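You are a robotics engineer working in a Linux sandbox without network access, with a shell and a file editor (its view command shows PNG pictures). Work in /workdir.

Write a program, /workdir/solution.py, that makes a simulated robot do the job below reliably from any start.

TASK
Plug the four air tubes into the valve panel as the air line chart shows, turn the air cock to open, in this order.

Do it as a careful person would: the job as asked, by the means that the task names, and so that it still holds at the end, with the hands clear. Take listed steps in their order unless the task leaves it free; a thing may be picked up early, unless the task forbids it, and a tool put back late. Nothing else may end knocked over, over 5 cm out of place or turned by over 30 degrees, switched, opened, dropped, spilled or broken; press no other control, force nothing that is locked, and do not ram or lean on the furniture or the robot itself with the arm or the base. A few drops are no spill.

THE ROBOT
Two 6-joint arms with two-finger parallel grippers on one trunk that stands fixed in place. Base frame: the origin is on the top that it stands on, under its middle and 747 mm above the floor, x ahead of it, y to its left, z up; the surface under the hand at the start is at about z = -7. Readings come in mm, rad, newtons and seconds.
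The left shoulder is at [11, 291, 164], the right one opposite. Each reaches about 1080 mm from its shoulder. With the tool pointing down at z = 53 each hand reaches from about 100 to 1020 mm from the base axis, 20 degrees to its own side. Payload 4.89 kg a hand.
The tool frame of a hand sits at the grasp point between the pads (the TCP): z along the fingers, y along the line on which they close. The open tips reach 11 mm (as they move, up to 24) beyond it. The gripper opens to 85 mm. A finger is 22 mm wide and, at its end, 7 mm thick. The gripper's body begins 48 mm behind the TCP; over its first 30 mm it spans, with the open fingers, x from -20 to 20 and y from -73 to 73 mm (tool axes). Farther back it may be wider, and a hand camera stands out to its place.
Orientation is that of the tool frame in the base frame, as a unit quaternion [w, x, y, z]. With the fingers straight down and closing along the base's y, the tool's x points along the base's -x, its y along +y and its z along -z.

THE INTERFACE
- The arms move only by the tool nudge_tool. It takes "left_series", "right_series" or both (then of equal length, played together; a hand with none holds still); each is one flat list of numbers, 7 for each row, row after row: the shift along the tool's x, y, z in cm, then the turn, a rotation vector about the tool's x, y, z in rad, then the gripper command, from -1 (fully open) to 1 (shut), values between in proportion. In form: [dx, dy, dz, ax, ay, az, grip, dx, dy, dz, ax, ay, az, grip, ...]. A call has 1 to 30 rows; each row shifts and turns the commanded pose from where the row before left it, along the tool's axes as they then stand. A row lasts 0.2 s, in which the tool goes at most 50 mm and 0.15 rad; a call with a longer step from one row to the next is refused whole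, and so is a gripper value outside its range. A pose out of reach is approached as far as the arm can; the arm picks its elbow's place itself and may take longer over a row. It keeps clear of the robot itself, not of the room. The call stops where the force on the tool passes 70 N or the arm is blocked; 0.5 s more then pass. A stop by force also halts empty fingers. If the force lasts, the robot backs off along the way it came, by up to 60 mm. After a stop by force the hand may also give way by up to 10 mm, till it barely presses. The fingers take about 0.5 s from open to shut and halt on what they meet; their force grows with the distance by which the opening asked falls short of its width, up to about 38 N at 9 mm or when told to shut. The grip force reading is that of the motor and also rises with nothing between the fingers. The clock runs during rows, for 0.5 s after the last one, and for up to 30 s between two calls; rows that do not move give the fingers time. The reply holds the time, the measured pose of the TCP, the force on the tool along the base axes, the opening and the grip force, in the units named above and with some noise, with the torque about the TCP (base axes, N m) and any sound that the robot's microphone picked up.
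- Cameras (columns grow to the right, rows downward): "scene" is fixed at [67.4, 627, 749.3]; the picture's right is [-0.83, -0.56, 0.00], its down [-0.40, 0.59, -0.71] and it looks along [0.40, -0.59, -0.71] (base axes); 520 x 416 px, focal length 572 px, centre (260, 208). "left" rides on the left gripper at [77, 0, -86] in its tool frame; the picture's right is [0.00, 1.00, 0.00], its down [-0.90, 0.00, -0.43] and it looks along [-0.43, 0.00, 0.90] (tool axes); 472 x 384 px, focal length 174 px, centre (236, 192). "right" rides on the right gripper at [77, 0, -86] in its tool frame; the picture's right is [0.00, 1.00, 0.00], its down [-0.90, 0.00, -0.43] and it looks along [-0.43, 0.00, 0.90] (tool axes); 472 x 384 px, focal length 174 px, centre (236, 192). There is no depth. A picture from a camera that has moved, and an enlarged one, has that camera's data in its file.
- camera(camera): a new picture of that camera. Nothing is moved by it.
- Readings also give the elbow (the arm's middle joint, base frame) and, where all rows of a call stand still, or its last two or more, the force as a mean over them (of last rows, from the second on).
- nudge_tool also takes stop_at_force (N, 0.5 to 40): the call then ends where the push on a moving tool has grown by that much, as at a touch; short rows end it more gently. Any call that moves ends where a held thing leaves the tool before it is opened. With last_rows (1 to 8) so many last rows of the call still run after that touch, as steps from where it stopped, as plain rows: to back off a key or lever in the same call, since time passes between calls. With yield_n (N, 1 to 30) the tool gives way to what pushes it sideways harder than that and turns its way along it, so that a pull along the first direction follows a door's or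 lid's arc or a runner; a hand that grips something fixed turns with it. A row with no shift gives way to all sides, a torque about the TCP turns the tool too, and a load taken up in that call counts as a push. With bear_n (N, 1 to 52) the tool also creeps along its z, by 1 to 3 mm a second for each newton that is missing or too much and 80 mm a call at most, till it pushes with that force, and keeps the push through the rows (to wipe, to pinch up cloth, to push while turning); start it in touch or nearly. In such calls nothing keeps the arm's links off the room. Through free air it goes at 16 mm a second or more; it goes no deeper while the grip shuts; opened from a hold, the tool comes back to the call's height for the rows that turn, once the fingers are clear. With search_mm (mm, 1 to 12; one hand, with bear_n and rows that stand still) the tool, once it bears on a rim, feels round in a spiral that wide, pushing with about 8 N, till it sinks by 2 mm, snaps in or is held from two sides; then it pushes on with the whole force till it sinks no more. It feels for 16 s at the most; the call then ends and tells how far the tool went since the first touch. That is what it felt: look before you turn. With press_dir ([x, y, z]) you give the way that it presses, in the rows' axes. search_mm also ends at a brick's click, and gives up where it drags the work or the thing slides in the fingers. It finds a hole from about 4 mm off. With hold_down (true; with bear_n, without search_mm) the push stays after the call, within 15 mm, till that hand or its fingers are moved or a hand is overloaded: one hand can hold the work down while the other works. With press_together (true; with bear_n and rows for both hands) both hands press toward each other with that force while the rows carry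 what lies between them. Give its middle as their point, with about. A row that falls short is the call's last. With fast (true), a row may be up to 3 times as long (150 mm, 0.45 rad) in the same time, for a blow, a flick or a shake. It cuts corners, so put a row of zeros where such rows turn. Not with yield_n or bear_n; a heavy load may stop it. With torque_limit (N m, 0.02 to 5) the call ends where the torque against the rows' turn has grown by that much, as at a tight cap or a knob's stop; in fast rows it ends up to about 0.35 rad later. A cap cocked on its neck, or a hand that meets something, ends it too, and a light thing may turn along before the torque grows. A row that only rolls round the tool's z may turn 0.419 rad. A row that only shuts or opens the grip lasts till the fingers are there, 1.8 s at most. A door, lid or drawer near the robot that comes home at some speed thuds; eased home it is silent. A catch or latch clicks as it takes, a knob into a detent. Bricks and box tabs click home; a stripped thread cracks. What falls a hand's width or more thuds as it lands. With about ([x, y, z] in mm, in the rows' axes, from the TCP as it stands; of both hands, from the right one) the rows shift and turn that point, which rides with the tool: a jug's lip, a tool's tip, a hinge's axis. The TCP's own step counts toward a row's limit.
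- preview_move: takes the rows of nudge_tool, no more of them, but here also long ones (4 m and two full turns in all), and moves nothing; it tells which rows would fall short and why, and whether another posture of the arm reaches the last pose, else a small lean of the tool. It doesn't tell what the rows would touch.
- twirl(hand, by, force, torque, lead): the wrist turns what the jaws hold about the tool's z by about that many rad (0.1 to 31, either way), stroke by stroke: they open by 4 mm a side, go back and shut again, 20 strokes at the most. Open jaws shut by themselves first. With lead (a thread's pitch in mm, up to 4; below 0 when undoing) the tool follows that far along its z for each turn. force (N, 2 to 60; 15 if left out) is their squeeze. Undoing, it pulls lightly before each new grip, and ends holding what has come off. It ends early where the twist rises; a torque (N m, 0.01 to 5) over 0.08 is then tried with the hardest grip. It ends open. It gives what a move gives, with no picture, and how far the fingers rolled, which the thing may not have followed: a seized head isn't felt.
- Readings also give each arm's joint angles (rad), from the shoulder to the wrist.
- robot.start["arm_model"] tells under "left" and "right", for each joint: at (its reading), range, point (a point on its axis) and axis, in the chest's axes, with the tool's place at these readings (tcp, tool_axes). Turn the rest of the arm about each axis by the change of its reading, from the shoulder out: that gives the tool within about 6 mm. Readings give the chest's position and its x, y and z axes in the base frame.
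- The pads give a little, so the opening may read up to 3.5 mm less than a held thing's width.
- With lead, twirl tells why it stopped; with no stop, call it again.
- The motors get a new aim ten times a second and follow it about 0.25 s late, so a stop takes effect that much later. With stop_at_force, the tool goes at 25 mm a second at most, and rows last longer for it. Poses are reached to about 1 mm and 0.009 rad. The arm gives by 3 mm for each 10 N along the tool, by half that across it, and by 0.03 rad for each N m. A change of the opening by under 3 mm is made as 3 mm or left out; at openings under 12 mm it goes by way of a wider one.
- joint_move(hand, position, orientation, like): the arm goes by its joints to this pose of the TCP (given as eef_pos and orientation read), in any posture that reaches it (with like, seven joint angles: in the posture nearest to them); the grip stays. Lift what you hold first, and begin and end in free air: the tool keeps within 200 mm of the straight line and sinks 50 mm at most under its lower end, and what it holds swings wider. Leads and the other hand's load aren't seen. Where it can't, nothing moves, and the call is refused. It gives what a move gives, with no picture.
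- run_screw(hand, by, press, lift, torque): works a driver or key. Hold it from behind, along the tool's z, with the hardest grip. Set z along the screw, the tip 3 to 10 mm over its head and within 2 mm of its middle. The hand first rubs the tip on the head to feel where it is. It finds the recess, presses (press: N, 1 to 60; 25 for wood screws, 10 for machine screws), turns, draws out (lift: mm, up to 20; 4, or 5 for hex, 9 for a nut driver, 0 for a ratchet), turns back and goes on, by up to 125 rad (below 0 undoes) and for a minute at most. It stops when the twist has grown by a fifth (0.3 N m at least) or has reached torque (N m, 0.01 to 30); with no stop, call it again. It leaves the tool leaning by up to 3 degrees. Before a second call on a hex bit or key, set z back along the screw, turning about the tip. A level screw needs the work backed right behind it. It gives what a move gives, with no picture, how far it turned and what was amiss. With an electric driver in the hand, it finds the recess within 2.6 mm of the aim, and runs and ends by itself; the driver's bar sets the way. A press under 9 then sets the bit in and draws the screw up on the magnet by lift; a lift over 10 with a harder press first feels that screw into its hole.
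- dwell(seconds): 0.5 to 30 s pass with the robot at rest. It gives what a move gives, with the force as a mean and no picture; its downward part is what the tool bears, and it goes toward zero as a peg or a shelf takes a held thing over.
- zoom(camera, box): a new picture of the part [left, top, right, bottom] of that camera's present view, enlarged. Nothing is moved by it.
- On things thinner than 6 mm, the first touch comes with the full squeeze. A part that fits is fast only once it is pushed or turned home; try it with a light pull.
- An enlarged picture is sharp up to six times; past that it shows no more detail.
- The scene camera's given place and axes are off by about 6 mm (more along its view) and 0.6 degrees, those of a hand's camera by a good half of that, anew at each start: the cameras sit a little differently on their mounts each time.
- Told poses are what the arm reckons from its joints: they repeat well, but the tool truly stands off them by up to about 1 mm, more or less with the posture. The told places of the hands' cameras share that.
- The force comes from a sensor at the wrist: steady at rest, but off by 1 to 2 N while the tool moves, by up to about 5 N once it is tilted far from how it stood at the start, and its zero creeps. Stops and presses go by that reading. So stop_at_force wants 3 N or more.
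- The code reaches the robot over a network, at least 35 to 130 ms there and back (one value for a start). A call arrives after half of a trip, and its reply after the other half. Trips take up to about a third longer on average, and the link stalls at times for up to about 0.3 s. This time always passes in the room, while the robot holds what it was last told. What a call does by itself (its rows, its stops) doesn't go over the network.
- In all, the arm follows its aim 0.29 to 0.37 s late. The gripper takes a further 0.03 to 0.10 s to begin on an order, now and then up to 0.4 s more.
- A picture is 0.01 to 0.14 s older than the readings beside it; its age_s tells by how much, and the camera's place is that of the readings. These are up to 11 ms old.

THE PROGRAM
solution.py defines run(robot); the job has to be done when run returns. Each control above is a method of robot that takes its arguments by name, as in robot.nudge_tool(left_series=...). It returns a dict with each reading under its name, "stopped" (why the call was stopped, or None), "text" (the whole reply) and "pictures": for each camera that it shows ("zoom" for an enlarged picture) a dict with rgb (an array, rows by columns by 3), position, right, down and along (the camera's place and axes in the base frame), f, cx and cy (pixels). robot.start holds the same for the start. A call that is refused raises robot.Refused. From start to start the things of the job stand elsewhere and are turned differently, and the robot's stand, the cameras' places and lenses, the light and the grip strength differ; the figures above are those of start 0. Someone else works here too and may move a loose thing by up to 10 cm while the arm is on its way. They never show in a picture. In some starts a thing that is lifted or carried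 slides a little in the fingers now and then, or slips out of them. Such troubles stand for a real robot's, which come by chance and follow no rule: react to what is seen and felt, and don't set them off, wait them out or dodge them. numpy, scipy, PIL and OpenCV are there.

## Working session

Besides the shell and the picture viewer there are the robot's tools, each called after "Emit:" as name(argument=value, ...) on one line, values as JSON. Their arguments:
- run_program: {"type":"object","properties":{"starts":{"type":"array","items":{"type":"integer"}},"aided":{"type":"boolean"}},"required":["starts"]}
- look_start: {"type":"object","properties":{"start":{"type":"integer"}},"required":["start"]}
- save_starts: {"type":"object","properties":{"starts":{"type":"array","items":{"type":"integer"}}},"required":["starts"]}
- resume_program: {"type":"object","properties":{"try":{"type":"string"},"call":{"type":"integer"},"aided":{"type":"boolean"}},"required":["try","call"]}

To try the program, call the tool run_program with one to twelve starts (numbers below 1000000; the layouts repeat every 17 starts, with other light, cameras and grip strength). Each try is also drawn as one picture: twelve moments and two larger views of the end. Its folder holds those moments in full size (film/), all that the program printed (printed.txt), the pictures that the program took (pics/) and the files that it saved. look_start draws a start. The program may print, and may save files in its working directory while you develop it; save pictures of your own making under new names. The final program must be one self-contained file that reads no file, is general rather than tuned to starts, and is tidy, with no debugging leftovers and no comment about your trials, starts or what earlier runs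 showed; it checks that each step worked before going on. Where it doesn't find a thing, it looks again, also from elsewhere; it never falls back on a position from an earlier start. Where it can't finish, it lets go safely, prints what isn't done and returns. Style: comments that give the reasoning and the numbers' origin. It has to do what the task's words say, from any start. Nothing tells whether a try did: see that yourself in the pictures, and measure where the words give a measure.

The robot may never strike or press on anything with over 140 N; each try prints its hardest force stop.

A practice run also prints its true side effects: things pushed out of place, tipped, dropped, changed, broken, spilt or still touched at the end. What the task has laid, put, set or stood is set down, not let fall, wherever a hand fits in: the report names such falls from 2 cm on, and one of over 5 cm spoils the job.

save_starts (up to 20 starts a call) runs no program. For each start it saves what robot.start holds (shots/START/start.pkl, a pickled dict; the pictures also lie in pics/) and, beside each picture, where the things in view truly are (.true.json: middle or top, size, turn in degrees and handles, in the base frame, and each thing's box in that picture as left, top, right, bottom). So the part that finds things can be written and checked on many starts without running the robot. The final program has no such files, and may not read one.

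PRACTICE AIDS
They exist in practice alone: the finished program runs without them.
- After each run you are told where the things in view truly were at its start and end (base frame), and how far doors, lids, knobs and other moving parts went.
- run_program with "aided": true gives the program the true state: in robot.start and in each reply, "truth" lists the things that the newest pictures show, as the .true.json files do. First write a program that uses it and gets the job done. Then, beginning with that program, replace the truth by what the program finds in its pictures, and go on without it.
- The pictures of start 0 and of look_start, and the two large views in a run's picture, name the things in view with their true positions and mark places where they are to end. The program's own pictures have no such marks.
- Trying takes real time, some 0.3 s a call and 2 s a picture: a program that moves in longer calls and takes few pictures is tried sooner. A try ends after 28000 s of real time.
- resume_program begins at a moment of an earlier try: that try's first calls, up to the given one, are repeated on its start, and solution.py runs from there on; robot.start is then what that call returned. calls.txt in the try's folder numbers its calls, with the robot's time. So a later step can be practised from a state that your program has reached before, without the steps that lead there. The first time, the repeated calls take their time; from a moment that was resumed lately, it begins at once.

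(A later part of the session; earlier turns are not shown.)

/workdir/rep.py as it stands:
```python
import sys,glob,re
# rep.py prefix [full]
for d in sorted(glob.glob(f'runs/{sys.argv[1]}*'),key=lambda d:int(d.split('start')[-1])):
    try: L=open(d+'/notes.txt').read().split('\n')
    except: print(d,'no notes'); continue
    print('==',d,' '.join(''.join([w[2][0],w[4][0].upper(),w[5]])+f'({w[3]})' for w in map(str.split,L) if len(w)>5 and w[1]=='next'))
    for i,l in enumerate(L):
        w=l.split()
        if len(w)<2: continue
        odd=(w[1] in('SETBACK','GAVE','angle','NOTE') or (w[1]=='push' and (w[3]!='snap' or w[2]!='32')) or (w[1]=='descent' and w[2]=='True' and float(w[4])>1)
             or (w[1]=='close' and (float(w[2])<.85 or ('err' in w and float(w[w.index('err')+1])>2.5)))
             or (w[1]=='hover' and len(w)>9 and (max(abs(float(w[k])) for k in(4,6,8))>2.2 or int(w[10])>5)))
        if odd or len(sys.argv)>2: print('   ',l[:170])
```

Emit:
run_program(starts=[13,3,5,4,0,12,103,104,108,109,110,111], aided=true)

```text
start 13: the program ran to its end; ended at 776 s after 483 calls; force stops 1, the hardest at 82 N; side effects: none; picture: runs/030_start13/film.png
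truly, at the start (base frame, mm): blue air tube middle [311.0, 215.0, 0.0]; blue air plug middle [230.0, 399.0, 0.0], turned -157.0 degrees; blue air plug middle [399.0, 34.0, 1.0], turned 25.0 degrees; yellow air tube middle [315.0, 109.0, -2.0]; yellow air plug middle [306.0, 309.0, 0.0], turned -4.0 degrees; yellow air plug middle [349.0, -89.0, 0.0], turned -163.0 degrees; red air tube middle [448.0, 32.0, -2.0]; red air plug middle [430.0, 232.0, 0.0], turned -174.0 degrees; red air plug middle [469.0, -168.0, 0.0], turned 7.0 degrees; green air tube middle [504.0, 128.0, -2.0]; green air plug middle [441.0, 318.0, 0.0], turned -153.0 degrees; green air plug middle [545.0, -67.0, 0.0], turned 4.0 degrees; air cock middle [269.0, -166.0, 38.0], turned to 0.0 degrees (shut 0.0, open 90.0); air line chart middle [630.0, 207.0, 118.0], turned -82.0 degrees
truly, at the end (base frame, mm): blue air tube middle [226.0, 85.0, 150.0]; blue air plug middle [241.0, -9.0, 52.0], turned 116.0 degrees; blue air plug middle [207.0, 151.0, 52.0], turned -3.0 degrees; yellow air tube middle [204.0, 204.0, 152.0]; yellow air plug middle [200.0, 284.0, 51.0], turned 151.0 degrees; yellow air plug middle [212.0, 118.0, 52.0], turned -32.0 degrees; red air tube middle [264.0, -15.0, 135.0]; red air plug middle [216.0, 84.0, 52.0], turned -121.0 degrees; red air plug middle [251.0, -79.0, 52.0], turned 57.0 degrees; green air tube middle [254.0, 158.0, 124.0]; green air plug middle [222.0, 51.0, 52.0], turned -168.0 degrees; green air plug middle [210.0, 214.0, 51.0], turned -123.0 degrees; air cock middle [301.0, -190.0, 38.0], turned to 90.0 degrees (shut 0.0, open 90.0)
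truly, parts that move: air cock turns from 0 (shut) to 90 (open) degrees: 0 at the start, 0 to 90 on the way, 90 at the end
real time 1283 cpu 91

start 3: the program ran to its end; ended at 630 s after 374 calls; force stops 0; side effects: none; picture: runs/030_start3/film.png
truly, at the start (base frame, mm): blue air tube middle [286.0, 105.0, 0.0]; blue air plug middle [234.0, 298.0, 3.0], turned 4.0 degrees; blue air plug middle [359.0, -83.0, 3.0], turned -157.0 degrees; yellow air tube middle [442.0, 30.0, 0.0]; yellow air plug middle [362.0, 215.0, 3.0], turned -156.0 degrees; yellow air plug middle [516.0, -158.0, 3.0], turned 28.0 degrees; red air tube middle [342.0, 69.0, 0.0]; red air plug middle [294.0, 266.0, 3.0], turned -167.0 degrees; red air plug middle [391.0, -126.0, 3.0], turned 14.0 degrees; green air tube middle [539.0, -1.0, 4.0]; green air plug middle [435.0, 151.0, 3.0], turned -130.0 degrees; green air plug middle [696.0, -99.0, 4.0], turned 23.0 degrees; air cock middle [279.0, -207.0, 42.0], turned to 0.0 degrees (shut 0.0, open 90.0); air line chart middle [599.0, 180.0, 140.0], turned -77.0 degrees
truly, at the end (base frame, mm): blue air tube middle [226.0, 15.0, 148.0]; blue air plug middle [187.0, 114.0, 56.0], turned -87.0 degrees; blue air plug middle [236.0, -47.0, 56.0], turned 43.0 degrees; yellow air tube middle [177.0, 172.0, 156.0]; yellow air plug middle [167.0, 251.0, 56.0], turned -174.0 degrees; yellow air plug middle [195.0, 81.0, 56.0], turned -24.0 degrees; red air tube middle [242.0, -46.0, 153.0]; red air plug middle [202.0, 46.0, 56.0], turned -142.0 degrees; red air plug middle [252.0, -118.0, 56.0], turned 62.0 degrees; green air tube middle [210.0, 107.0, 150.0]; green air plug middle [210.0, 13.0, 56.0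], turned 21.0 degrees; green air plug middle [184.0, 179.0, 56.0], turned 126.0 degrees; air cock middle [312.0, -229.0, 42.0], turned to 87.1 degrees (shut 0.0, open 90.0)
truly, parts that move: air cock turns from 0 (shut) to 90 (open) degrees: 0 at the start, 0 to 87.1 on the way, 87.1 at the end
real time 1072 cpu 50

start 5: the program ran to its end; ended at 497 s after 302 calls; force stops 0; side effects: none; picture: runs/030_start5/film.png
truly, at the start (base frame, mm): blue air tube middle [368.0, 35.0, 1.0]; blue air plug middle [387.0, 235.0, 4.0], turned -179.0 degrees; blue air plug middle [357.0, -165.0, 4.0], turned -4.0 degrees; yellow air tube middle [489.0, 62.0, 1.0]; yellow air plug middle [472.0, 263.0, 4.0], turned -173.0 degrees; yellow air plug middle [471.0, -134.0, 4.0], turned -23.0 degrees; red air tube middle [506.0, 114.0, 1.0]; red air plug middle [502.0, 316.0, 4.0], turned -180.0 degrees; red air plug middle [506.0, -88.0, 4.0], turned -11.0 degrees; green air tube middle [531.0, -59.0, 1.0]; green air plug middle [547.0, 142.0, 4.0], turned -179.0 degrees; green air plug middle [475.0, -251.0, 4.0], turned -25.0 degrees; air cock middle [258.0, -229.0, 43.0], turned to 0.0 degrees (shut 0.0, open 90.0); air line chart middle [649.0, 63.0, 123.0], turned -94.0 degrees
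truly, at the end (base frame, mm): blue air tube middle [277.0, 43.0, 149.0]; blue air plug middle [262.0, -62.0, 57.0], turned 93.0 degrees; blue air plug middle [259.0, 108.0, 57.0], turned -30.0 degrees; yellow air tube middle [279.0, 164.0, 156.0]; yellow air plug middle [257.0, 73.0, 57.0], turned 137.0 degrees; yellow air plug middle [279.0, 246.0, 57.0], turned 23.0 degrees; red air tube middle [276.0, -69.0, 149.0]; red air plug middle [257.0, -136.0, 57.0], turned -156.0 degrees; red air plug middle [256.0, 37.0, 57.0], turned 41.0 degrees; green air tube middle [273.0, 100.0, 155.0]; green air plug middle [253.0, 3.0, 57.0], turned 115.0 degrees; green air plug middle [275.0, 172.0, 57.0], turned -30.0 degrees; air cock middle [285.0, -260.0, 43.0], turned to 90.0 degrees (shut 0.0, open 90.0)
truly, parts that move: air cock turns from 0 (shut) to 90 (open) degrees: 0 at the start, 0 to 90 on the way, 90 at the end
real time 775 cpu 54

start 4: the program ran to its end; ended at 529 s after 330 calls; force stops 0; side effects: none; picture: runs/030_start4/film.png
truly, at the start (base frame, mm): blue air tube middle [408.0, 144.0, -3.0]; blue air plug middle [379.0, 343.0, 0.0], turned 9.0 degrees; blue air plug middle [409.0, -57.0, 0.0], turned 171.0 degrees; yellow air tube middle [416.0, 84.0, -1.0]; yellow air plug middle [356.0, 270.0, 0.0], turned 8.0 degrees; yellow air plug middle [409.0, -114.0, 0.0], turned 169.0 degrees; red air tube middle [450.0, 83.0, -3.0]; red air plug middle [400.0, 277.0, 0.0], turned -160.0 degrees; red air plug middle [478.0, -117.0, 0.0], turned 5.0 degrees; green air tube middle [508.0, 125.0, -3.0]; green air plug middle [456.0, 320.0, 0.0], turned -159.0 degrees; green air plug middle [533.0, -74.0, 0.0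], turned 2.0 degrees; air cock middle [294.0, -175.0, 39.0], turned to 0.0 degrees (shut 0.0, open 90.0); air line chart middle [638.0, 224.0, 126.0], turned -81.0 degrees
truly, at the end (base frame, mm): blue air tube middle [266.0, 50.0, 139.0]; blue air plug middle [265.0, -11.0, 53.0], turned -140.0 degrees; blue air plug middle [230.0, 156.0, 53.0], turned 67.0 degrees; yellow air tube middle [242.0, 208.0, 154.0]; yellow air plug middle [222.0, 295.0, 54.0], turned 178.0 degrees; yellow air plug middle [235.0, 121.0, 54.0], turned -32.0 degrees; red air tube middle [278.0, -13.0, 146.0]; red air plug middle [240.0, 86.0, 54.0], turned -143.0 degrees; red air plug middle [275.0, -84.0, 53.0], turned 55.0 degrees; green air tube middle [247.0, 152.0, 150.0]; green air plug middle [245.0, 51.0, 54.0], turned 126.0 degrees; green air plug middle [232.0, 222.0, 53.0], turned -31.0 degrees; air cock middle [328.0, -200.0, 39.0], turned to 90.0 degrees (shut 0.0, open 90.0)
truly, parts that move: air cock turns from 0 (shut) to 90 (open) degrees: 0 at the start, 0 to 90 on the way, 90 at the end
real time 900 cpu 76

start 0: the program ran to its end; ended at 611 s after 385 calls; force stops 0; side effects: none; picture: runs/030_start0/film.png
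truly, at the start (base frame, mm): blue air tube middle [402.0, 107.0, -2.0]; blue air plug middle [392.0, 307.0, -1.0], turned 7.0 degrees; blue air plug middle [370.0, -90.0, 0.0], turned -177.0 degrees; yellow air tube middle [404.0, -102.0, -3.0]; yellow air plug middle [399.0, 96.0, -1.0], turned -147.0 degrees; yellow air plug middle [457.0, -292.0, -1.0], turned 18.0 degrees; red air tube middle [457.0, 65.0, -3.0]; red air plug middle [491.0, 262.0, -1.0], turned 162.0 degrees; red air plug middle [458.0, -134.0, -1.0], turned -6.0 degrees; green air tube middle [492.0, -2.0, -3.0]; green air plug middle [490.0, 199.0, -1.0], turned 175.0 degrees; green air plug middle [498.0, -202.0, -1.0], turned -8.0 degrees; air cock middle [263.0, -228.0, 37.0], turned to 0.0 degrees (shut 0.0, open 90.0); air line chart middle [630.0, 104.0, 118.0], turned -95.0 degrees
truly, at the end (base frame, mm): blue air tube middle [243.0, 30.0, 149.0]; blue air plug middle [235.0, 99.0, 51.0], turned 150.0 degrees; blue air plug middle [252.0, -67.0, 52.0], turned -51.0 degrees; yellow air tube middle [236.0, 152.0, 152.0]; yellow air plug middle [243.0, 234.0, 51.0], turned 168.0 degrees; yellow air plug middle [237.0, 65.0, 51.0], turned -27.0 degrees; red air tube middle [264.0, -74.0, 141.0]; red air plug middle [254.0, -138.0, 51.0], turned -154.0 degrees; red air plug middle [238.0, 30.0, 51.0], turned 69.0 degrees; green air tube middle [254.0, 92.0, 149.0]; green air plug middle [239.0, -4.0, 51.0], turned -112.0 degrees; green air plug middle [245.0, 162.0, 51.0], turned -144.0 degrees; air cock middle [292.0, -256.0, 37.0], turned to 90.0 degrees (shut 0.0, open 90.0)
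truly, parts that move: air cock turns from 0 (shut) to 90 (open) degrees: 0 at the start, 0 to 90 on the way, 90 at the end
real time 980 cpu 79

start 12: the program ran to its end; ended at 582 s after 377 calls; force stops 0; side effects: none; picture: runs/030_start12/film.png
truly, at the start (base frame, mm): blue air tube middle [272.0, 190.0, -4.0]; blue air plug middle [256.0, 389.0, -1.0], turned -5.0 degrees; blue air plug middle [332.0, 1.0, -1.0], turned -146.0 degrees; yellow air tube middle [456.0, 67.0, -4.0]; yellow air plug middle [338.0, 227.0, -1.0], turned -122.0 degrees; yellow air plug middle [562.0, -102.0, -1.0], turned 25.0 degrees; red air tube middle [385.0, 172.0, -1.0]; red air plug middle [367.0, 372.0, -1.0], turned 7.0 degrees; red air plug middle [392.0, -29.0, -1.0], turned 179.0 degrees; green air tube middle [497.0, 64.0, -1.0]; green air plug middle [402.0, 236.0, -1.0], turned -161.0 degrees; green air plug middle [618.0, -89.0, 0.0], turned -70.0 degrees; air cock middle [276.0, -156.0, 36.0], turned to 0.0 degrees (shut 0.0, open 90.0); air line chart middle [583.0, 226.0, 127.0], turned -81.0 degrees
truly, at the end (base frame, mm): blue air tube middle [227.0, 92.0, 148.0]; blue air plug middle [239.0, -1.0, 50.0], turned 121.0 degrees; blue air plug middle [195.0, 156.0, 50.0], turned -34.0 degrees; yellow air tube middle [181.0, 213.0, 149.0]; yellow air plug middle [201.0, 123.0, 50.0], turned 144.0 degrees; yellow air plug middle [179.0, 288.0, 50.0], turned -44.0 degrees; red air tube middle [245.0, 2.0, 147.0]; red air plug middle [208.0, 90.0, 50.0], turned -66.0 degrees; red air plug middle [253.0, -70.0, 50.0], turned 30.0 degrees; green air tube middle [228.0, 114.0, 129.0]; green air plug middle [215.0, 57.0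, 50.0], turned -88.0 degrees; green air plug middle [193.0, 219.0, 50.0], turned 21.0 degrees; air cock middle [309.0, -178.0, 36.0], turned to 90.0 degrees (shut 0.0, open 90.0)
truly, parts that move: air cock turns from 0 (shut) to 90 (open) degrees: 0 at the start, 0 to 90 on the way, 90 at the end
real time 937 cpu 50

start 103: the program ran to its end; ended at 501 s after 312 calls; force stops 0; side effects: none; picture: runs/030_start103/film.png
truly, at the start (base frame, mm): blue air tube middle [383.0, -87.0, 2.0]; blue air plug middle [372.0, 114.0, 5.0], turned -174.0 degrees; blue air plug middle [371.0, -288.0, 5.0], turned -6.0 degrees; yellow air tube middle [339.0, -10.0, 2.0]; yellow air plug middle [357.0, 190.0, 5.0], turned -1.0 degrees; yellow air plug middle [298.0, -204.0, 5.0], turned 176.0 degrees; red air tube middle [397.0, -65.0, 4.0]; red air plug middle [463.0, 126.0, 5.0], turned -20.0 degrees; red air plug middle [327.0, -254.0, 5.0], turned 159.0 degrees; green air tube middle [550.0, 16.0, 2.0]; green air plug middle [569.0, 214.0, 5.0], turned -177.0 degrees; green air plug middle [485.0, -174.0, 5.0], turned -26.0 degrees; air cock middle [201.0, -233.0, 44.0], turned to 0.0 degrees (shut 0.0, open 90.0); air line chart middle [641.0, -72.0, 132.0], turned -105.0 degrees
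truly, at the end (base frame, mm): blue air tube middle [266.0, 26.0, 153.0]; blue air plug middle [258.0, 100.0, 58.0], turned 129.0 degrees; blue air plug middle [232.0, -69.0, 58.0], turned -83.0 degrees; yellow air tube middle [272.0, 157.0, 158.0]; yellow air plug middle [300.0, 232.0, 58.0], turned 124.0 degrees; yellow air plug middle [250.0, 65.0, 59.0], turned -56.0 degrees; red air tube middle [252.0, -42.0, 151.0]; red air plug middle [216.0, -141.0, 58.0], turned 147.0 degrees; red air plug middle [242.0, 31.0, 58.0], turned -77.0 degrees; green air tube middle [273.0, 82.0, 157.0]; green air plug middle [283.0, 160.0, 58.0], turned 112.0 degrees; green air plug middle [235.0, -4.0, 59.0], turned -115.0 degrees; air cock middle [221.0, -268.0, 44.0], turned to 85.9 degrees (shut 0.0, open 90.0)
truly, parts that move: air cock turns from 0 (shut) to 90 (open) degrees: 0 at the start, 0 to 85.9 on the way, 85.9 at the end
real time 803 cpu 61

start 104: the program ran to its end; ended at 488 s after 304 calls; force stops 0; side effects: none; picture: runs/030_start104/film.png
truly, at the start (base frame, mm): blue air tube middle [322.0, 74.0, 1.0]; blue air plug middle [323.0, 275.0, 3.0], turned -7.0 degrees; blue air plug middle [336.0, -127.0, 3.0], turned -174.0 degrees; yellow air tube middle [369.0, 98.0, 1.0]; yellow air plug middle [362.0, 299.0, 3.0], turned 2.0 degrees; yellow air plug middle [373.0, -104.0, 3.0], turned -180.0 degrees; red air tube middle [411.0, 122.0, 3.0]; red air plug middle [417.0, 321.0, 4.0], turned -10.0 degrees; red air plug middle [423.0, -79.0, 3.0], turned -175.0 degrees; green air tube middle [402.0, 30.0, 3.0]; green air plug middle [415.0, 217.0, 4.0], turned -61.0 degrees; green air plug middle [403.0, -167.0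, 3.0], turned 8.0 degrees; air cock middle [256.0, -214.0, 41.0], turned to 0.0 degrees (shut 0.0, open 90.0); air line chart middle [603.0, 119.0, 133.0], turned -84.0 degrees
truly, at the end (base frame, mm): blue air tube middle [247.0, 2.0, 138.0]; blue air plug middle [238.0, -54.0, 55.0], turned -131.0 degrees; blue air plug middle [215.0, 110.0, 55.0], turned 60.0 degrees; yellow air tube middle [220.0, 171.0, 155.0]; yellow air plug middle [217.0, 76.0, 55.0], turned 157.0 degrees; yellow air plug middle [217.0, 245.0, 55.0], turned -26.0 degrees; red air tube middle [247.0, -50.0, 152.0]; red air plug middle [243.0, -125.0, 55.0], turned -112.0 degrees; red air plug middle [220.0, 42.0, 55.0], turned 52.0 degrees; green air tube middle [248.0, 104.0, 134.0]; green air plug middle [222.0, 8.0, 55.0], turned 145.0 degrees; green air plug middle [221.0, 174.0, 55.0], turned -43.0 degrees; air cock middle [286.0, -240.0, 41.0], turned to 90.0 degrees (shut 0.0, open 90.0)
truly, parts that move: air cock turns from 0 (shut) to 90 (open) degrees: 0 at the start, 0 to 90 on the way, 90 at the end
real time 765 cpu 54

start 108: the program ran to its end; ended at 494 s after 297 calls; force stops 0; side effects: none; picture: runs/030_start108/film.png
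truly, at the start (base frame, mm): blue air tube middle [250.0, 28.0, -5.0]; blue air plug middle [247.0, 230.0, -2.0], turned -3.0 degrees; blue air plug middle [279.0, -170.0, -2.0], turned -162.0 degrees; yellow air tube middle [366.0, -60.0, -2.0]; yellow air plug middle [297.0, 129.0, -2.0], turned -137.0 degrees; yellow air plug middle [408.0, -257.0, -2.0], turned 7.0 degrees; red air tube middle [353.0, 22.0, -5.0]; red air plug middle [374.0, 223.0, -2.0], turned 172.0 degrees; red air plug middle [344.0, -179.0, -2.0], turned -1.0 degrees; green air tube middle [398.0, 96.0, -5.0]; green air plug middle [382.0, 297.0, -2.0], turned 112.0 degrees; green air plug middle [413.0, -106.0, -2.0], turned 140.0 degrees; air cock middle [202.0, -228.0, 37.0], turned to 0.0 degrees (shut 0.0, open 90.0); air line chart middle [588.0, 31.0, 121.0], turned -86.0 degrees
truly, at the end (base frame, mm): blue air tube middle [180.0, 29.0, 151.0]; blue air plug middle [189.0, -64.0, 51.0], turned 109.0 degrees; blue air plug middle [169.0, 104.0, 51.0], turned -37.0 degrees; yellow air tube middle [168.0, 159.0, 151.0]; yellow air plug middle [174.0, 241.0, 51.0], turned 156.0 degrees; yellow air plug middle [170.0, 69.0, 51.0], turned -23.0 degrees; red air tube middle [188.0, -46.0, 151.0]; red air plug middle [173.0, 35.0, 51.0], turned 150.0 degrees; red air plug middle [192.0, -136.0, 51.0], turned -37.0 degrees; green air tube middle [169.0, 89.0, 151.0]; green air plug middle [174.0, 0.0, 51.0], turned 112.0 degrees; green air plug middle [177.0, 168.0, 51.0], turned -27.0 degrees; air cock middle [232.0, -256.0, 37.0], turned to 90.0 degrees (shut 0.0, open 90.0)
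truly, parts that move: air cock turns from 0 (shut) to 90 (open) degrees: 0 at the start, 0 to 90 on the way, 90 at the end
real time 777 cpu 73

start 109: the program ran to its end; ended at 518 s after 322 calls; force stops 0; side effects: none; picture: runs/030_start109/film.png
truly, at the start (base frame, mm): blue air tube middle [297.0, 62.0, 2.0]; blue air plug middle [251.0, 258.0, 5.0], turned 8.0 degrees; blue air plug middle [361.0, -129.0, 5.0], turned -160.0 degrees; yellow air tube middle [360.0, -42.0, 2.0]; yellow air plug middle [304.0, 152.0, 5.0], turned 18.0 degrees; yellow air plug middle [404.0, -238.0, 5.0], turned -169.0 degrees; red air tube middle [390.0, 178.0, 2.0]; red air plug middle [386.0, 380.0, 5.0], turned -179.0 degrees; red air plug middle [397.0, -23.0, 5.0], turned 2.0 degrees; green air tube middle [420.0, 38.0, 2.0]; green air plug middle [400.0, 238.0, 5.0], turned -180.0 degrees; green air plug middle [479.0, -153.0, 5.0], turned 25.0 degrees; air cock middle [206.0, -187.0, 43.0], turned to 0.0 degrees (shut 0.0, open 90.0); air line chart middle [548.0, 91.0, 125.0], turned -87.0 degrees
truly, at the end (base frame, mm): blue air tube middle [179.0, 67.0, 156.0]; blue air plug middle [167.0, 140.0, 57.0], turned 156.0 degrees; blue air plug middle [190.0, -25.0, 57.0], turned -63.0 degrees; yellow air tube middle [166.0, 198.0, 157.0]; yellow air plug middle [170.0, 105.0, 57.0], turned 157.0 degrees; yellow air plug middle [170.0, 275.0, 57.0], turned -29.0 degrees; red air tube middle [194.0, 3.0, 153.0]; red air plug middle [194.0, -97.0, 57.0], turned 112.0 degrees; red air plug middle [172.0, 71.0, 57.0], turned -24.0 degrees; green air tube middle [195.0, 138.0, 149.0]; green air plug middle [175.0, 203.0, 57.0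], turned 129.0 degrees; green air plug middle [174.0, 37.0, 57.0], turned -48.0 degrees; air cock middle [236.0, -214.0, 43.0], turned to 90.0 degrees (shut 0.0, open 90.0)
truly, parts that move: air cock turns from 0 (shut) to 90 (open) degrees: 0 at the start, 0 to 90 on the way, 90 at the end
real time 807 cpu 57

start 110: the program ran to its end; ended at 503 s after 331 calls; force stops 0; side effects: none; picture: runs/030_start110/film.png
truly, at the start (base frame, mm): blue air tube middle [436.0, 52.0, -2.0]; blue air plug middle [389.0, 248.0, 0.0], turned -139.0 degrees; blue air plug middle [461.0, -148.0, 0.0], turned 2.0 degrees; yellow air tube middle [403.0, 104.0, -3.0]; yellow air plug middle [419.0, 305.0, 0.0], turned 168.0 degrees; yellow air plug middle [387.0, -97.0, 0.0], turned 13.0 degrees; red air tube middle [495.0, 7.0, -1.0]; red air plug middle [442.0, 201.0, -1.0], turned -166.0 degrees; red air plug middle [554.0, -187.0, -1.0], turned 18.0 degrees; green air tube middle [486.0, -40.0, -1.0]; green air plug middle [497.0, 160.0, 0.0], turned -6.0 degrees; green air plug middle [472.0, -240.0, 0.0], turned -179.0 degrees; air cock middle [260.0, -203.0, 39.0], turned to 0.0 degrees (shut 0.0, open 90.0); air line chart middle [642.0, 115.0, 130.0], turned -93.0 degrees
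truly, at the end (base frame, mm): blue air tube middle [245.0, 56.0, 153.0]; blue air plug middle [239.0, 134.0, 53.0], turned 133.0 degrees; blue air plug middle [253.0, -37.0, 53.0], turned -52.0 degrees; yellow air tube middle [242.0, 192.0, 153.0]; yellow air plug middle [250.0, 272.0, 53.0], turned 147.0 degrees; yellow air plug middle [240.0, 98.0, 53.0], turned -34.0 degrees; red air tube middle [258.0, -11.0, 151.0]; red air plug middle [240.0, 63.0, 53.0], turned 126.0 degrees; red air plug middle [253.0, -110.0, 53.0], turned -54.0 degrees; green air tube middle [256.0, 119.0, 152.0]; green air plug middle [240.0, 28.0, 53.0], turned -112.0 degrees; green air plug middle [251.0, 199.0, 53.0], turned -163.0 degrees; air cock middle [289.0, -232.0, 39.0], turned to 90.0 degrees (shut 0.0, open 90.0)
truly, parts that move: air cock turns from 0 (shut) to 90 (open) degrees: 0 at the start, 0 to 90 on the way, 90 at the end
real time 789 cpu 59

start 111: the program ran to its end; ended at 532 s after 327 calls; force stops 0; side effects: none; picture: runs/030_start111/film.png
truly, at the start (base frame, mm): blue air tube middle [393.0, -70.0, -4.0]; blue air plug middle [327.0, 102.0, -2.0], turned -121.0 degrees; blue air plug middle [387.0, -264.0, -2.0], turned -24.0 degrees; yellow air tube middle [336.0, 41.0, -5.0]; yellow air plug middle [334.0, 242.0, -3.0], turned -173.0 degrees; yellow air plug middle [315.0, -161.0, -3.0], turned -6.0 degrees; red air tube middle [377.0, 149.0, -5.0]; red air plug middle [309.0, 338.0, -3.0], turned -154.0 degrees; red air plug middle [411.0, -50.0, -3.0], turned 5.0 degrees; green air tube middle [424.0, 56.0, -5.0]; green air plug middle [424.0, 256.0, -3.0], turned -9.0 degrees; green air plug middle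 [468.0, -140.0, -3.0], turned -160.0 degrees; air cock middle [264.0, -253.0, 37.0], turned to 0.0 degrees (shut 0.0, open 90.0); air line chart middle [575.0, 117.0, 125.0], turned -76.0 degrees
truly, at the end (base frame, mm): blue air tube middle [213.0, -36.0, 81.0]; blue air plug middle [181.0, 81.0, 52.0], turned 146.0 degrees; blue air plug middle [226.0, -88.0, 52.0], turned 88.0 degrees; yellow air tube middle [174.0, 140.0, 152.0]; yellow air plug middle [188.0, 46.0, 52.0], turned 152.0 degrees; yellow air plug middle [166.0, 222.0, 52.0], turned 0.0 degrees; red air tube middle [241.0, -103.0, 121.0]; red air plug middle [240.0, -161.0, 52.0], turned -140.0 degrees; red air plug middle [194.0, 10.0, 52.0], turned 33.0 degrees; green air tube middle [214.0, 51.0, 146.0]; green air plug middle [180.0, 148.0, 52.0], turned -69.0 degrees; green air plug middle [202.0, -25.0, 52.0], turned 41.0 degrees; air cock middle [299.0, -277.0, 37.0], turned to 90.0 degrees (shut 0.0, open 90.0)
truly, parts that move: air cock turns from 0 (shut) to 90 (open) degrees: 0 at the start, 0 to 90 on the way, 90 at the end
real time 865 cpu 57
```

```bash
cd /workdir && python rep.py 030
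```

```text
== runs/030_start0 gRB(-1) bR1(-1) bLC(0) yR2(-1) yLA(0) rLD(-2) rL3(0) gR4(-3) gLB(-2)
    89 SETBACK no loose plug was found where a hand can take it
    93 SETBACK no loose plug was found where a hand can take it
    101 SETBACK no loose plug was found where a hand can take it
    378 NOTE turn [-20.1  19.7   8.2]  None [74.7]
    379 NOTE turn [ 0.1  0.1 -0.3] stopped in row 9 (right hand): the force None [90.0]
    383 angle 89.75
== runs/030_start3 rLD(-1) rL3(0) bLC(-2) bR1(0) yR2(-4) yRA(-3) gRB(-3) gR~(-26) gR4(-8)
    141 hover true-model away -0.7 side 0.6 up -0.2 tilt 11 nose.away 12
    244 NOTE beside [ 446. -269.  -45.] err 1.6 dz -0.7 ang 3
    244 NOTE freeing [4, 6, 8, 14, 16] 2 1.0
    357 NOTE unseen A
    367 NOTE turn [-21.9  18.7   4. ]  None [65.4]
    368 NOTE turn [-0.4 -1.  -0.3] stopped in row 11 (right hand): the forc None [87.1]
    372 angle 86.75
== runs/030_start4 rLD(-1) rL3(0) bLC(-1) bL1(0) gRB(-2) gL~(-27) gR4(0) yR2(-3) yRA(-5)
    323 NOTE turn [-21.5  20.1   3.5]  None [66.4]
    324 NOTE turn [-1.7 -0.6 -1.1] stopped in row 13 (right hand): the forc None [90.0]
    328 angle 90.25
== runs/030_start5 gRB(-1) gL4(0) rLD(-1) rL3(0) bR1(-1) bLC(0) yR2(-1) yRA(0)
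    78 push 32 None [0.0, -0.1, -5.6] 9.4 0.8 -0.6 1 
    79 push 50 snap None 20.6 1.0 -0.8 2 
    295 NOTE turn [-15.4  18.9   8.2]  None [75.8]
    296 NOTE turn [-0.2  0.8  0.4] stopped in row 8 (right hand): the force None [90.0]
    300 angle 89.75
== runs/030_start12 rLD(-2) rL3(0) yR2(-4) yRA(-11) bR1(-6) bR~(-26) bRC(0) gL4(-2) gRB(-2)
    68 close 1.0 [-2.9  0.4 -0.4] [0. 0.] err 2.6 dz -0.7 ang 1
    108 hover true-model away 0.6 side 0.9 up -2.4 tilt 1 nose.away -1
    154 close 0.96 [-0.2 -5.5  7.6] [0. 0.] err 2.7 dz -2.7 ang 6
    218 SETBACK the blue plug is not where it was seen
    260 NOTE beside [ 379. -283.  -44.] err 1.0 dz -0.4 ang 7
    260 NOTE freeing [44, 56, 76, 80, 86] 2 24.0
    370 NOTE turn [-20.2  17.6   2.2]  None [67.3]
    371 NOTE turn [-1.4  1.3 -1.5] stopped in row 13 (right hand): the forc None [90.0]
    375 angle 89.5
== runs/030_start13 bR1(-2) bRC(-1) gRB(-2) rLD(-2) rL3(0) yR2(-5) yRA(-1) gRB(-17) gL4(-4) gL4(-3) gRB(-5) gRB(-5) gRB(-14) gL4(0)
    122 SETBACK the green plug is not where it was seen
    210 hover true-model away -2.6 side 0.2 up -0.5 tilt 5 nose.away -7
    272 SETBACK no loose plug was found where a hand can take it
    276 SETBACK no loose plug was found where a hand can take it
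    292 close 0.8 [ 2.7  2.7 -7.8] [0. 0.] err 5.9 dz 3.0 ang 36
    292 SETBACK no room for the left hand at the green plug
    356 close 0.96 [ -5.3  -5.8 -37.5] [0. 0.] err 33.4 dz 32.3 ang 14
    356 SETBACK the green plug is not where it was seen
    362 SETBACK no loose plug was found where a hand can take it
    376 close 0.9 [ -1.3  -3.7 -10.1] [0. 0.] err 11.2 dz 10.3 ang 20
    379 SETBACK the right hand did not arrive: stopped in row 2 (right hand): the force on the tool passed its limit at 82 N (the readings are from after the stop); the comma
    460 push 32 None [-0.3, 2.5, -11.8] 11.9 -0.1 -2.1 0 : it sank and bears ag
    461 push 50 snap None 16.1 -1.2 -2.1 2 
    476 NOTE turn [-26.7  24.2   9.9]  None [70.9]
    477 NOTE turn [-1.6 -0.2 -0.3] stopped in row 8 (right hand): the force None [90.0]
    481 angle 89.5
== runs/030_start103 yR2(-1) yRA(0) gRB(-2) gR4(0) rR3(-3) rRD(0) bR1(0) bLC(0)
    135 hover true-model away -2.4 side 0.3 up -0.2 tilt 1 nose.away 0
    290 NOTE turn [-15.2  35.1  15.8]  None [70.3]
    291 NOTE turn [ 0.9 -1.7  0.5] stopped in row 4 (right hand): the force None [85.3]
    295 angle 85.0
    295 SETBACK the air cock stands at 85 of 90 degrees
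    302 NOTE turn [-8.1  1.7  2.1]  None [85.3]
    303 NOTE turn [-2.1 -2.4  0.3] stopped in row 6 (right hand): the force None [85.9]
    307 angle 85.5
    307 SETBACK the air cock stands at 86 of 90 degrees
    310 angle 86.0
== runs/030_start104 rLD(0) rL3(0) bLC(-1) bL1(0) yR2(-1) yLA(-1) gRB(-2) gL4(-2)
    297 NOTE turn [-13.6  11.3   2.5]  None [76.1]
    298 NOTE turn [-1.1 -0.2 -0.5] stopped in row 10 (right hand): the forc None [90.0]
    302 angle 89.25
== runs/030_start108 gRB(-1) gR4(-1) yR2(-1) yRA(-1) bR1(-3) bRC(0) rRD(-3) rL3(0)
    80 hover true-model away -2.5 side 0.4 up 0.5 tilt 4 nose.away 4
    290 NOTE turn [-14.4  12.9   4.5]  None [77.1]
    291 NOTE turn [-1.4  0.2  0.5] stopped in row 7 (right hand): the force None [90.0]
    295 angle 89.75
== runs/030_start109 bR1(-2) bR~(-27) bRC(0) yR2(-3) yRA(-2) rR3(-3) rRD(0) gRB(-2) gR4(-8)
    283 close 0.95 [-1.5 -2.4  6.1] [0. 0.] err 3.0 dz -3.0 ang 3
    305 NOTE unseen A
    315 NOTE turn [-13.3  12.    6.8]  None [78.6]
    316 NOTE turn [-2.1  1.3 -0.2] stopped in row 8 (right hand): the force None [90.0]
    320 angle 89.25
== runs/030_start110 bR1(-1) bRC(0) yR2(-1) yRA(-1) rR3(-3) rLD(-1) gRB(0) gL~(-27) gL4(0)
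    182 close 0.99 [ 0.3 -0.2  1. ] [0. 0.] err 2.9 dz -2.8 ang 1
    197 hover true-model away -2.2 side -1.0 up -1.5 tilt 6 nose.away 6
    226 hover true-model away 2.8 side 0.0 up -0.6 tilt 2 nose.away 1
    281 SETBACK the green plug is not where it was seen
    312 NOTE unseen A
    324 NOTE turn [-14.2  13.8   7. ]  None [77.8]
    325 NOTE turn [-1.1  0.8  0.6] stopped in row 7 (right hand): the force None [90.0]
    329 angle 90.0
== runs/030_start111 rLD(0) rL3(0) bLC(-2) bL1(0) yR2(-3) yLA(-2) gL4(-5) gRB(0)
    68 close 1.0 [1.4 0.8 0. ] [0. 0.] err 3.0 dz -2.3 ang 2
    101 descent True False 3.3
    105 descent True False 3.3
    109 descent True False 3.5
    241 push 32 None [0.0, 0.3, -9.3] 12.0 -1.8 -0.5 1 : it sank and bears ag
    245 push 50 snap None 13.1 -0.5 -0.7 2 
    310 NOTE unseen D
    320 NOTE turn [-18.6  11.7   5.3]  None [75.2]
    321 NOTE turn [-0.9 -1.1  0.1] stopped in row 8 (right hand): the force None [90.0]
    325 angle 90.0
```

```bash
cd /workdir && cat t_top.py t_close.py t_calls.py; sed -n '/ next green/,$p' runs/030_start0/notes.txt | head -24; sed -n '/^2[4-9][0-9] /,$p' runs/030_start13/notes.txt
```

```text
# t_top.py run call ... : survey pictures rectified in the panel frame
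from off import *
ims=[]
for a in sys.argv[1:]:
    d,_,call=a.partition(':'); log,pics,job=setup(d); P=job.room.panel
    call=int(call or [l.split()[0] for l in open(f'runs/{d}/notes.txt') if ' seen ' in l][0])
    G=level_grid(P.place((180,0,0))*[1,1,0]+job.room.table*UP,300,620,2.0,P.axes)[::-1,::-1]
    ps=[p for p in pics if p.call<=call][-4:]; row=[]
    for pair in (ps[:2],ps[2:]):
        im=np.zeros(G.shape[:2]+(3,),np.uint8)
        for p in pair:
            s=p.sample(p.rgb,G); m=s.any(2); im[m]=s[m]
        im=im.copy()
        for y in range(-600,601,100):
            for x in range(-100,481,100): cv2.circle(im,(int((620-y)/2),int((480-x)/2)),1+(x==0 and y==0),(255,0,255),-1)
        row.append(im)
    ims.append(np.hstack(row))
cv2.imwrite('v/a.png',np.vstack(ims)[...,::-1])
# t_close.py run:call ... : the close looks with the fitted and true plug
from off import *
ims=[]
for a in sys.argv[1:]:
    d,call=a.split(':'); call=int(call); log,pics,job=setup(d); P=job.room.panel
    col=[l.split()[2] for l in open(f'runs/{d}/notes.txt') if ' next ' in l and int(l.split()[0])<call][-1]
    for p in [p for p in pics if p.call<=call][-2:]:
        T=[q for q in true_plugs(p.truth) if q.colour==col]; im=p.rgb.copy()
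        for q in T: cv2.line(im,*[tuple(p.project(v).round().astype(int)) for v in (q.centre,q.tip)],(255,0,255),1)
        ims.append(cv2.resize(im,(472,384))); print(p.call,P.local(p.at).round(),[(P.local(q.centre).round(),round(q.tilt)) for q in T])
while len(ims)%4: ims.append(ims[0]*0)
cv2.imwrite('v/a.png',np.vstack([np.hstack(ims[i:i+4]) for i in range(0,len(ims),4)])[...,::-1])
from off import *
d=sys.argv[1]; lo,hi=map(int,sys.argv[2:4]); cols=sys.argv[4:]
log,pics,job=setup(d); P=job.room.panel
for i,(n,k,r) in list(enumerate(log))[lo:hi+1]:
    if n=='preview_move': continue
    h='left' if 'left_series' in k or k.get('camera')=='left' else 'right'
    at_call(job,log,i); H=job.hands[h=='right']; a=H.angles(H.pose); a[0]-=P.yaw
    print(i,n[:5],h[0],len(k.get(h+'_series',[]))//7,P.local(H.pose.p).round().astype(int),a.round().astype(int),'op',H.opening,'F',H.read('force').round().astype(int),r.get('heard') or '',(r['stopped'] or '')[:40],r.get('time_s'),
          *[(p.colour[0],*P.local(p.centre).round().astype(int).tolist()) for p in true_plugs(r.get('truth')) if p.colour in cols])
58 next green -1 right B swing -35.0 lay 30.0 slant 45 
64 close 1.0 [ 0.4  0.6 -0. ] [0. 0.] err 1.7 dz -1.4 ang 3
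66 descent True True -1.6
78 hover true-model away -0.5 side -0.0 up -0.6 tilt 3 nose.away 4
79 push 32 snap [0.5, -0.8, -14.5] 20.2 -0.2 -1.0 2 ): it sank and bears a
89 seen []
89 SETBACK no loose plug was found where a hand can take it
93 seen []
93 SETBACK no loose plug was found where a hand can take it
101 seen []
101 SETBACK no loose plug was found where a hand can take it
127 seen [('b', 135, -142, 3), ('b', 169, 253, 7), ('y', 214, -349, -2), ('y', 167, 37, 3), ('r', 222, -189, -1), ('r', 265, 204, 2), ('g', 222, 194, 9), ('g', 205, -199, -2)]
127 next blue -1 right 1 swing -35.0 lay 30.0 slant 45 
135 close 1.0 [-1.4  3.7  0.1] [0. 0.] err 1.5 dz -1.5 ang 2
137 descent True True -1.7
149 hover true-model away -1.9 side 0.3 up 0.2 tilt 2 nose.away -3
150 push 32 snap [0.3, -1.0, -16.3] 19.2 1.0 -0.4 2 ): it sank and bears a
160 seen [('b', 169, 287, 27)]
160 next blue 0 left C swing -25.0 lay None slant 45 landed r 283 b 54 (lay 30.0) nose 16 tilt 27 z 13
168 close 0.97 [ 1.8  0.8 -2.1] [0. 0.] err 0.6 dz -0.2 ang 2
171 descent False False 0.5
177 hover true-model away -0.8 side -0.1 up -1.4 tilt 2 nose.away -2
178 push 32 snap [0.6, 0.0, -15.2] 17.9 0.6 0.4 1 : it sank and bears ag
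188 seen [('y', 214, -349, 2), ('y', 166, 38, 1), ('r', 222, -189, 3), ('r', 265, 204, 4), ('g', 222, 194, 16), ('g', 205, -199, 2)]
245 seen [('g', 314, -218, -11), ('g', 265, 188, -7)]
245 next green -17 right B swing -45.0 lay 20.0 slant 22 
251 close 0.97 [0.8 1.1 0. ] [0. 0.] err 1.4 dz -1.2 ang 2
253 descent True True -1.8
265 hover true-model away -1.7 side -0.4 up 0.4 tilt 1 nose.away -2
266 push 32 snap [0.0, 0.3, -15.8] 22.6 0.4 -1.2 2 ): it sank and bears a
272 seen [('g', 47, 443, 31)]
272 SETBACK no loose plug was found where a hand can take it
276 seen []
276 SETBACK no loose plug was found where a hand can take it
284 seen [('g', 49, 431, 32)]
284 next green -4 left 4 swing -25.0 lay None slant 45 landed r 308 b 83 (lay 20.0) nose 89 tilt 32 z 14
292 close 0.8 [ 2.7  2.7 -7.8] [0. 0.] err 5.9 dz 3.0 ang 36
292 SETBACK no room for the left hand at the green plug
318 seen [('g', 144, 206, -12)]
318 next green -3 left 4 swing 35.0 lay -30.0 slant 45 
324 close 0.92 [ 3.  -5.2 -0.5] [0. 0.] err 2.3 dz -1.2 ang 5
326 descent True True -1.2
337 hover true-model away -0.7 side 0.5 up -2.0 tilt 3 nose.away 3
338 push 32 snap [0.1, 3.1, -17.7] 16.6 0.6 -1.7 2 : it sank and bears ag
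348 seen [('g', 12, 52, -10)]
348 next green -5 right B swing 15.0 lay None slant 45 landed r 104 b 83 (lay -30.0) nose -81 tilt -10 z 48
356 close 0.96 [ -5.3  -5.8 -37.5] [0. 0.] err 33.4 dz 32.3 ang 14
356 SETBACK the green plug is not where it was seen
362 seen []
362 SETBACK no loose plug was found where a hand can take it
370 seen [('g', 11, 55, 0)]
370 next green -5 right B swing 15.0 lay None slant 45 landed r 106 b 84 (lay None) nose -87 tilt -0 z 43
376 close 0.9 [ -1.3  -3.7 -10.1] [0. 0.] err 11.2 dz 10.3 ang 20
379 SETBACK the right hand did not arrive: stopped in row 2 (right hand): the force on the tool passed its limit at 82 N (the readings are from after the stop); the commanded pose is now the measured one
407 seen [('g', 59, -153, 31), ('g', 134, 204, 30)]
407 next green -14 right B swing -45.0 lay 20.0 slant 45 
415 close 0.94 [ 3.3 -3.3 -0.8] [0. 0.] err 1.6 dz -0.1 ang 1
418 descent False False 0.2
429 hover true-model away -0.5 side 0.5 up -1.1 tilt 1 nose.away 0
430 push 32 snap [0.4, 0.0, -15.2] 20.1 -0.4 -0.9 2 ): it sank and bears a
436 seen [('g', 245, 369, 24)]
436 next green 0 left 4 swing -25.0 lay None slant 45 landed r 334 b 47 (lay 20.0) nose 45 tilt 24 z 7
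444 close 0.93 [ 0.4 -9.4  2.2] [0. 0.] err 0.7 dz 0.6 ang 3
450 close 0.93 [-0.7 -0.5  0.2] [0. 0.] err 1.3 dz 0.4 ang 3
453 descent False False -0.9
459 hover true-model away -0.1 side -0.0 up -0.9 tilt 1 nose.away 3
460 push 32 None [-0.3, 2.5, -11.8] 11.9 -0.1 -2.1 0 : it sank and bears ag
461 push 50 snap None 16.1 -1.2 -2.1 2 
467 check {'1': 1.0, 'C': 1.0, 'D': 1.0, '3': 1.0, '2': 1.0, 'A': 1.0, 'B': 0.75, '4': 0.99}
467 cock 131 [np.int64(9), np.int64(12), np.int64(23)] 31.0
472 cock 136 [np.int64(9), np.int64(12), np.int64(23)] 33.0
476 NOTE turn [-26.7  24.2   9.9]  None [70.9]
477 NOTE turn [-1.6 -0.2 -0.3] stopped in row 8 (right hand): the force None [90.0]
481 angle 89.5
```

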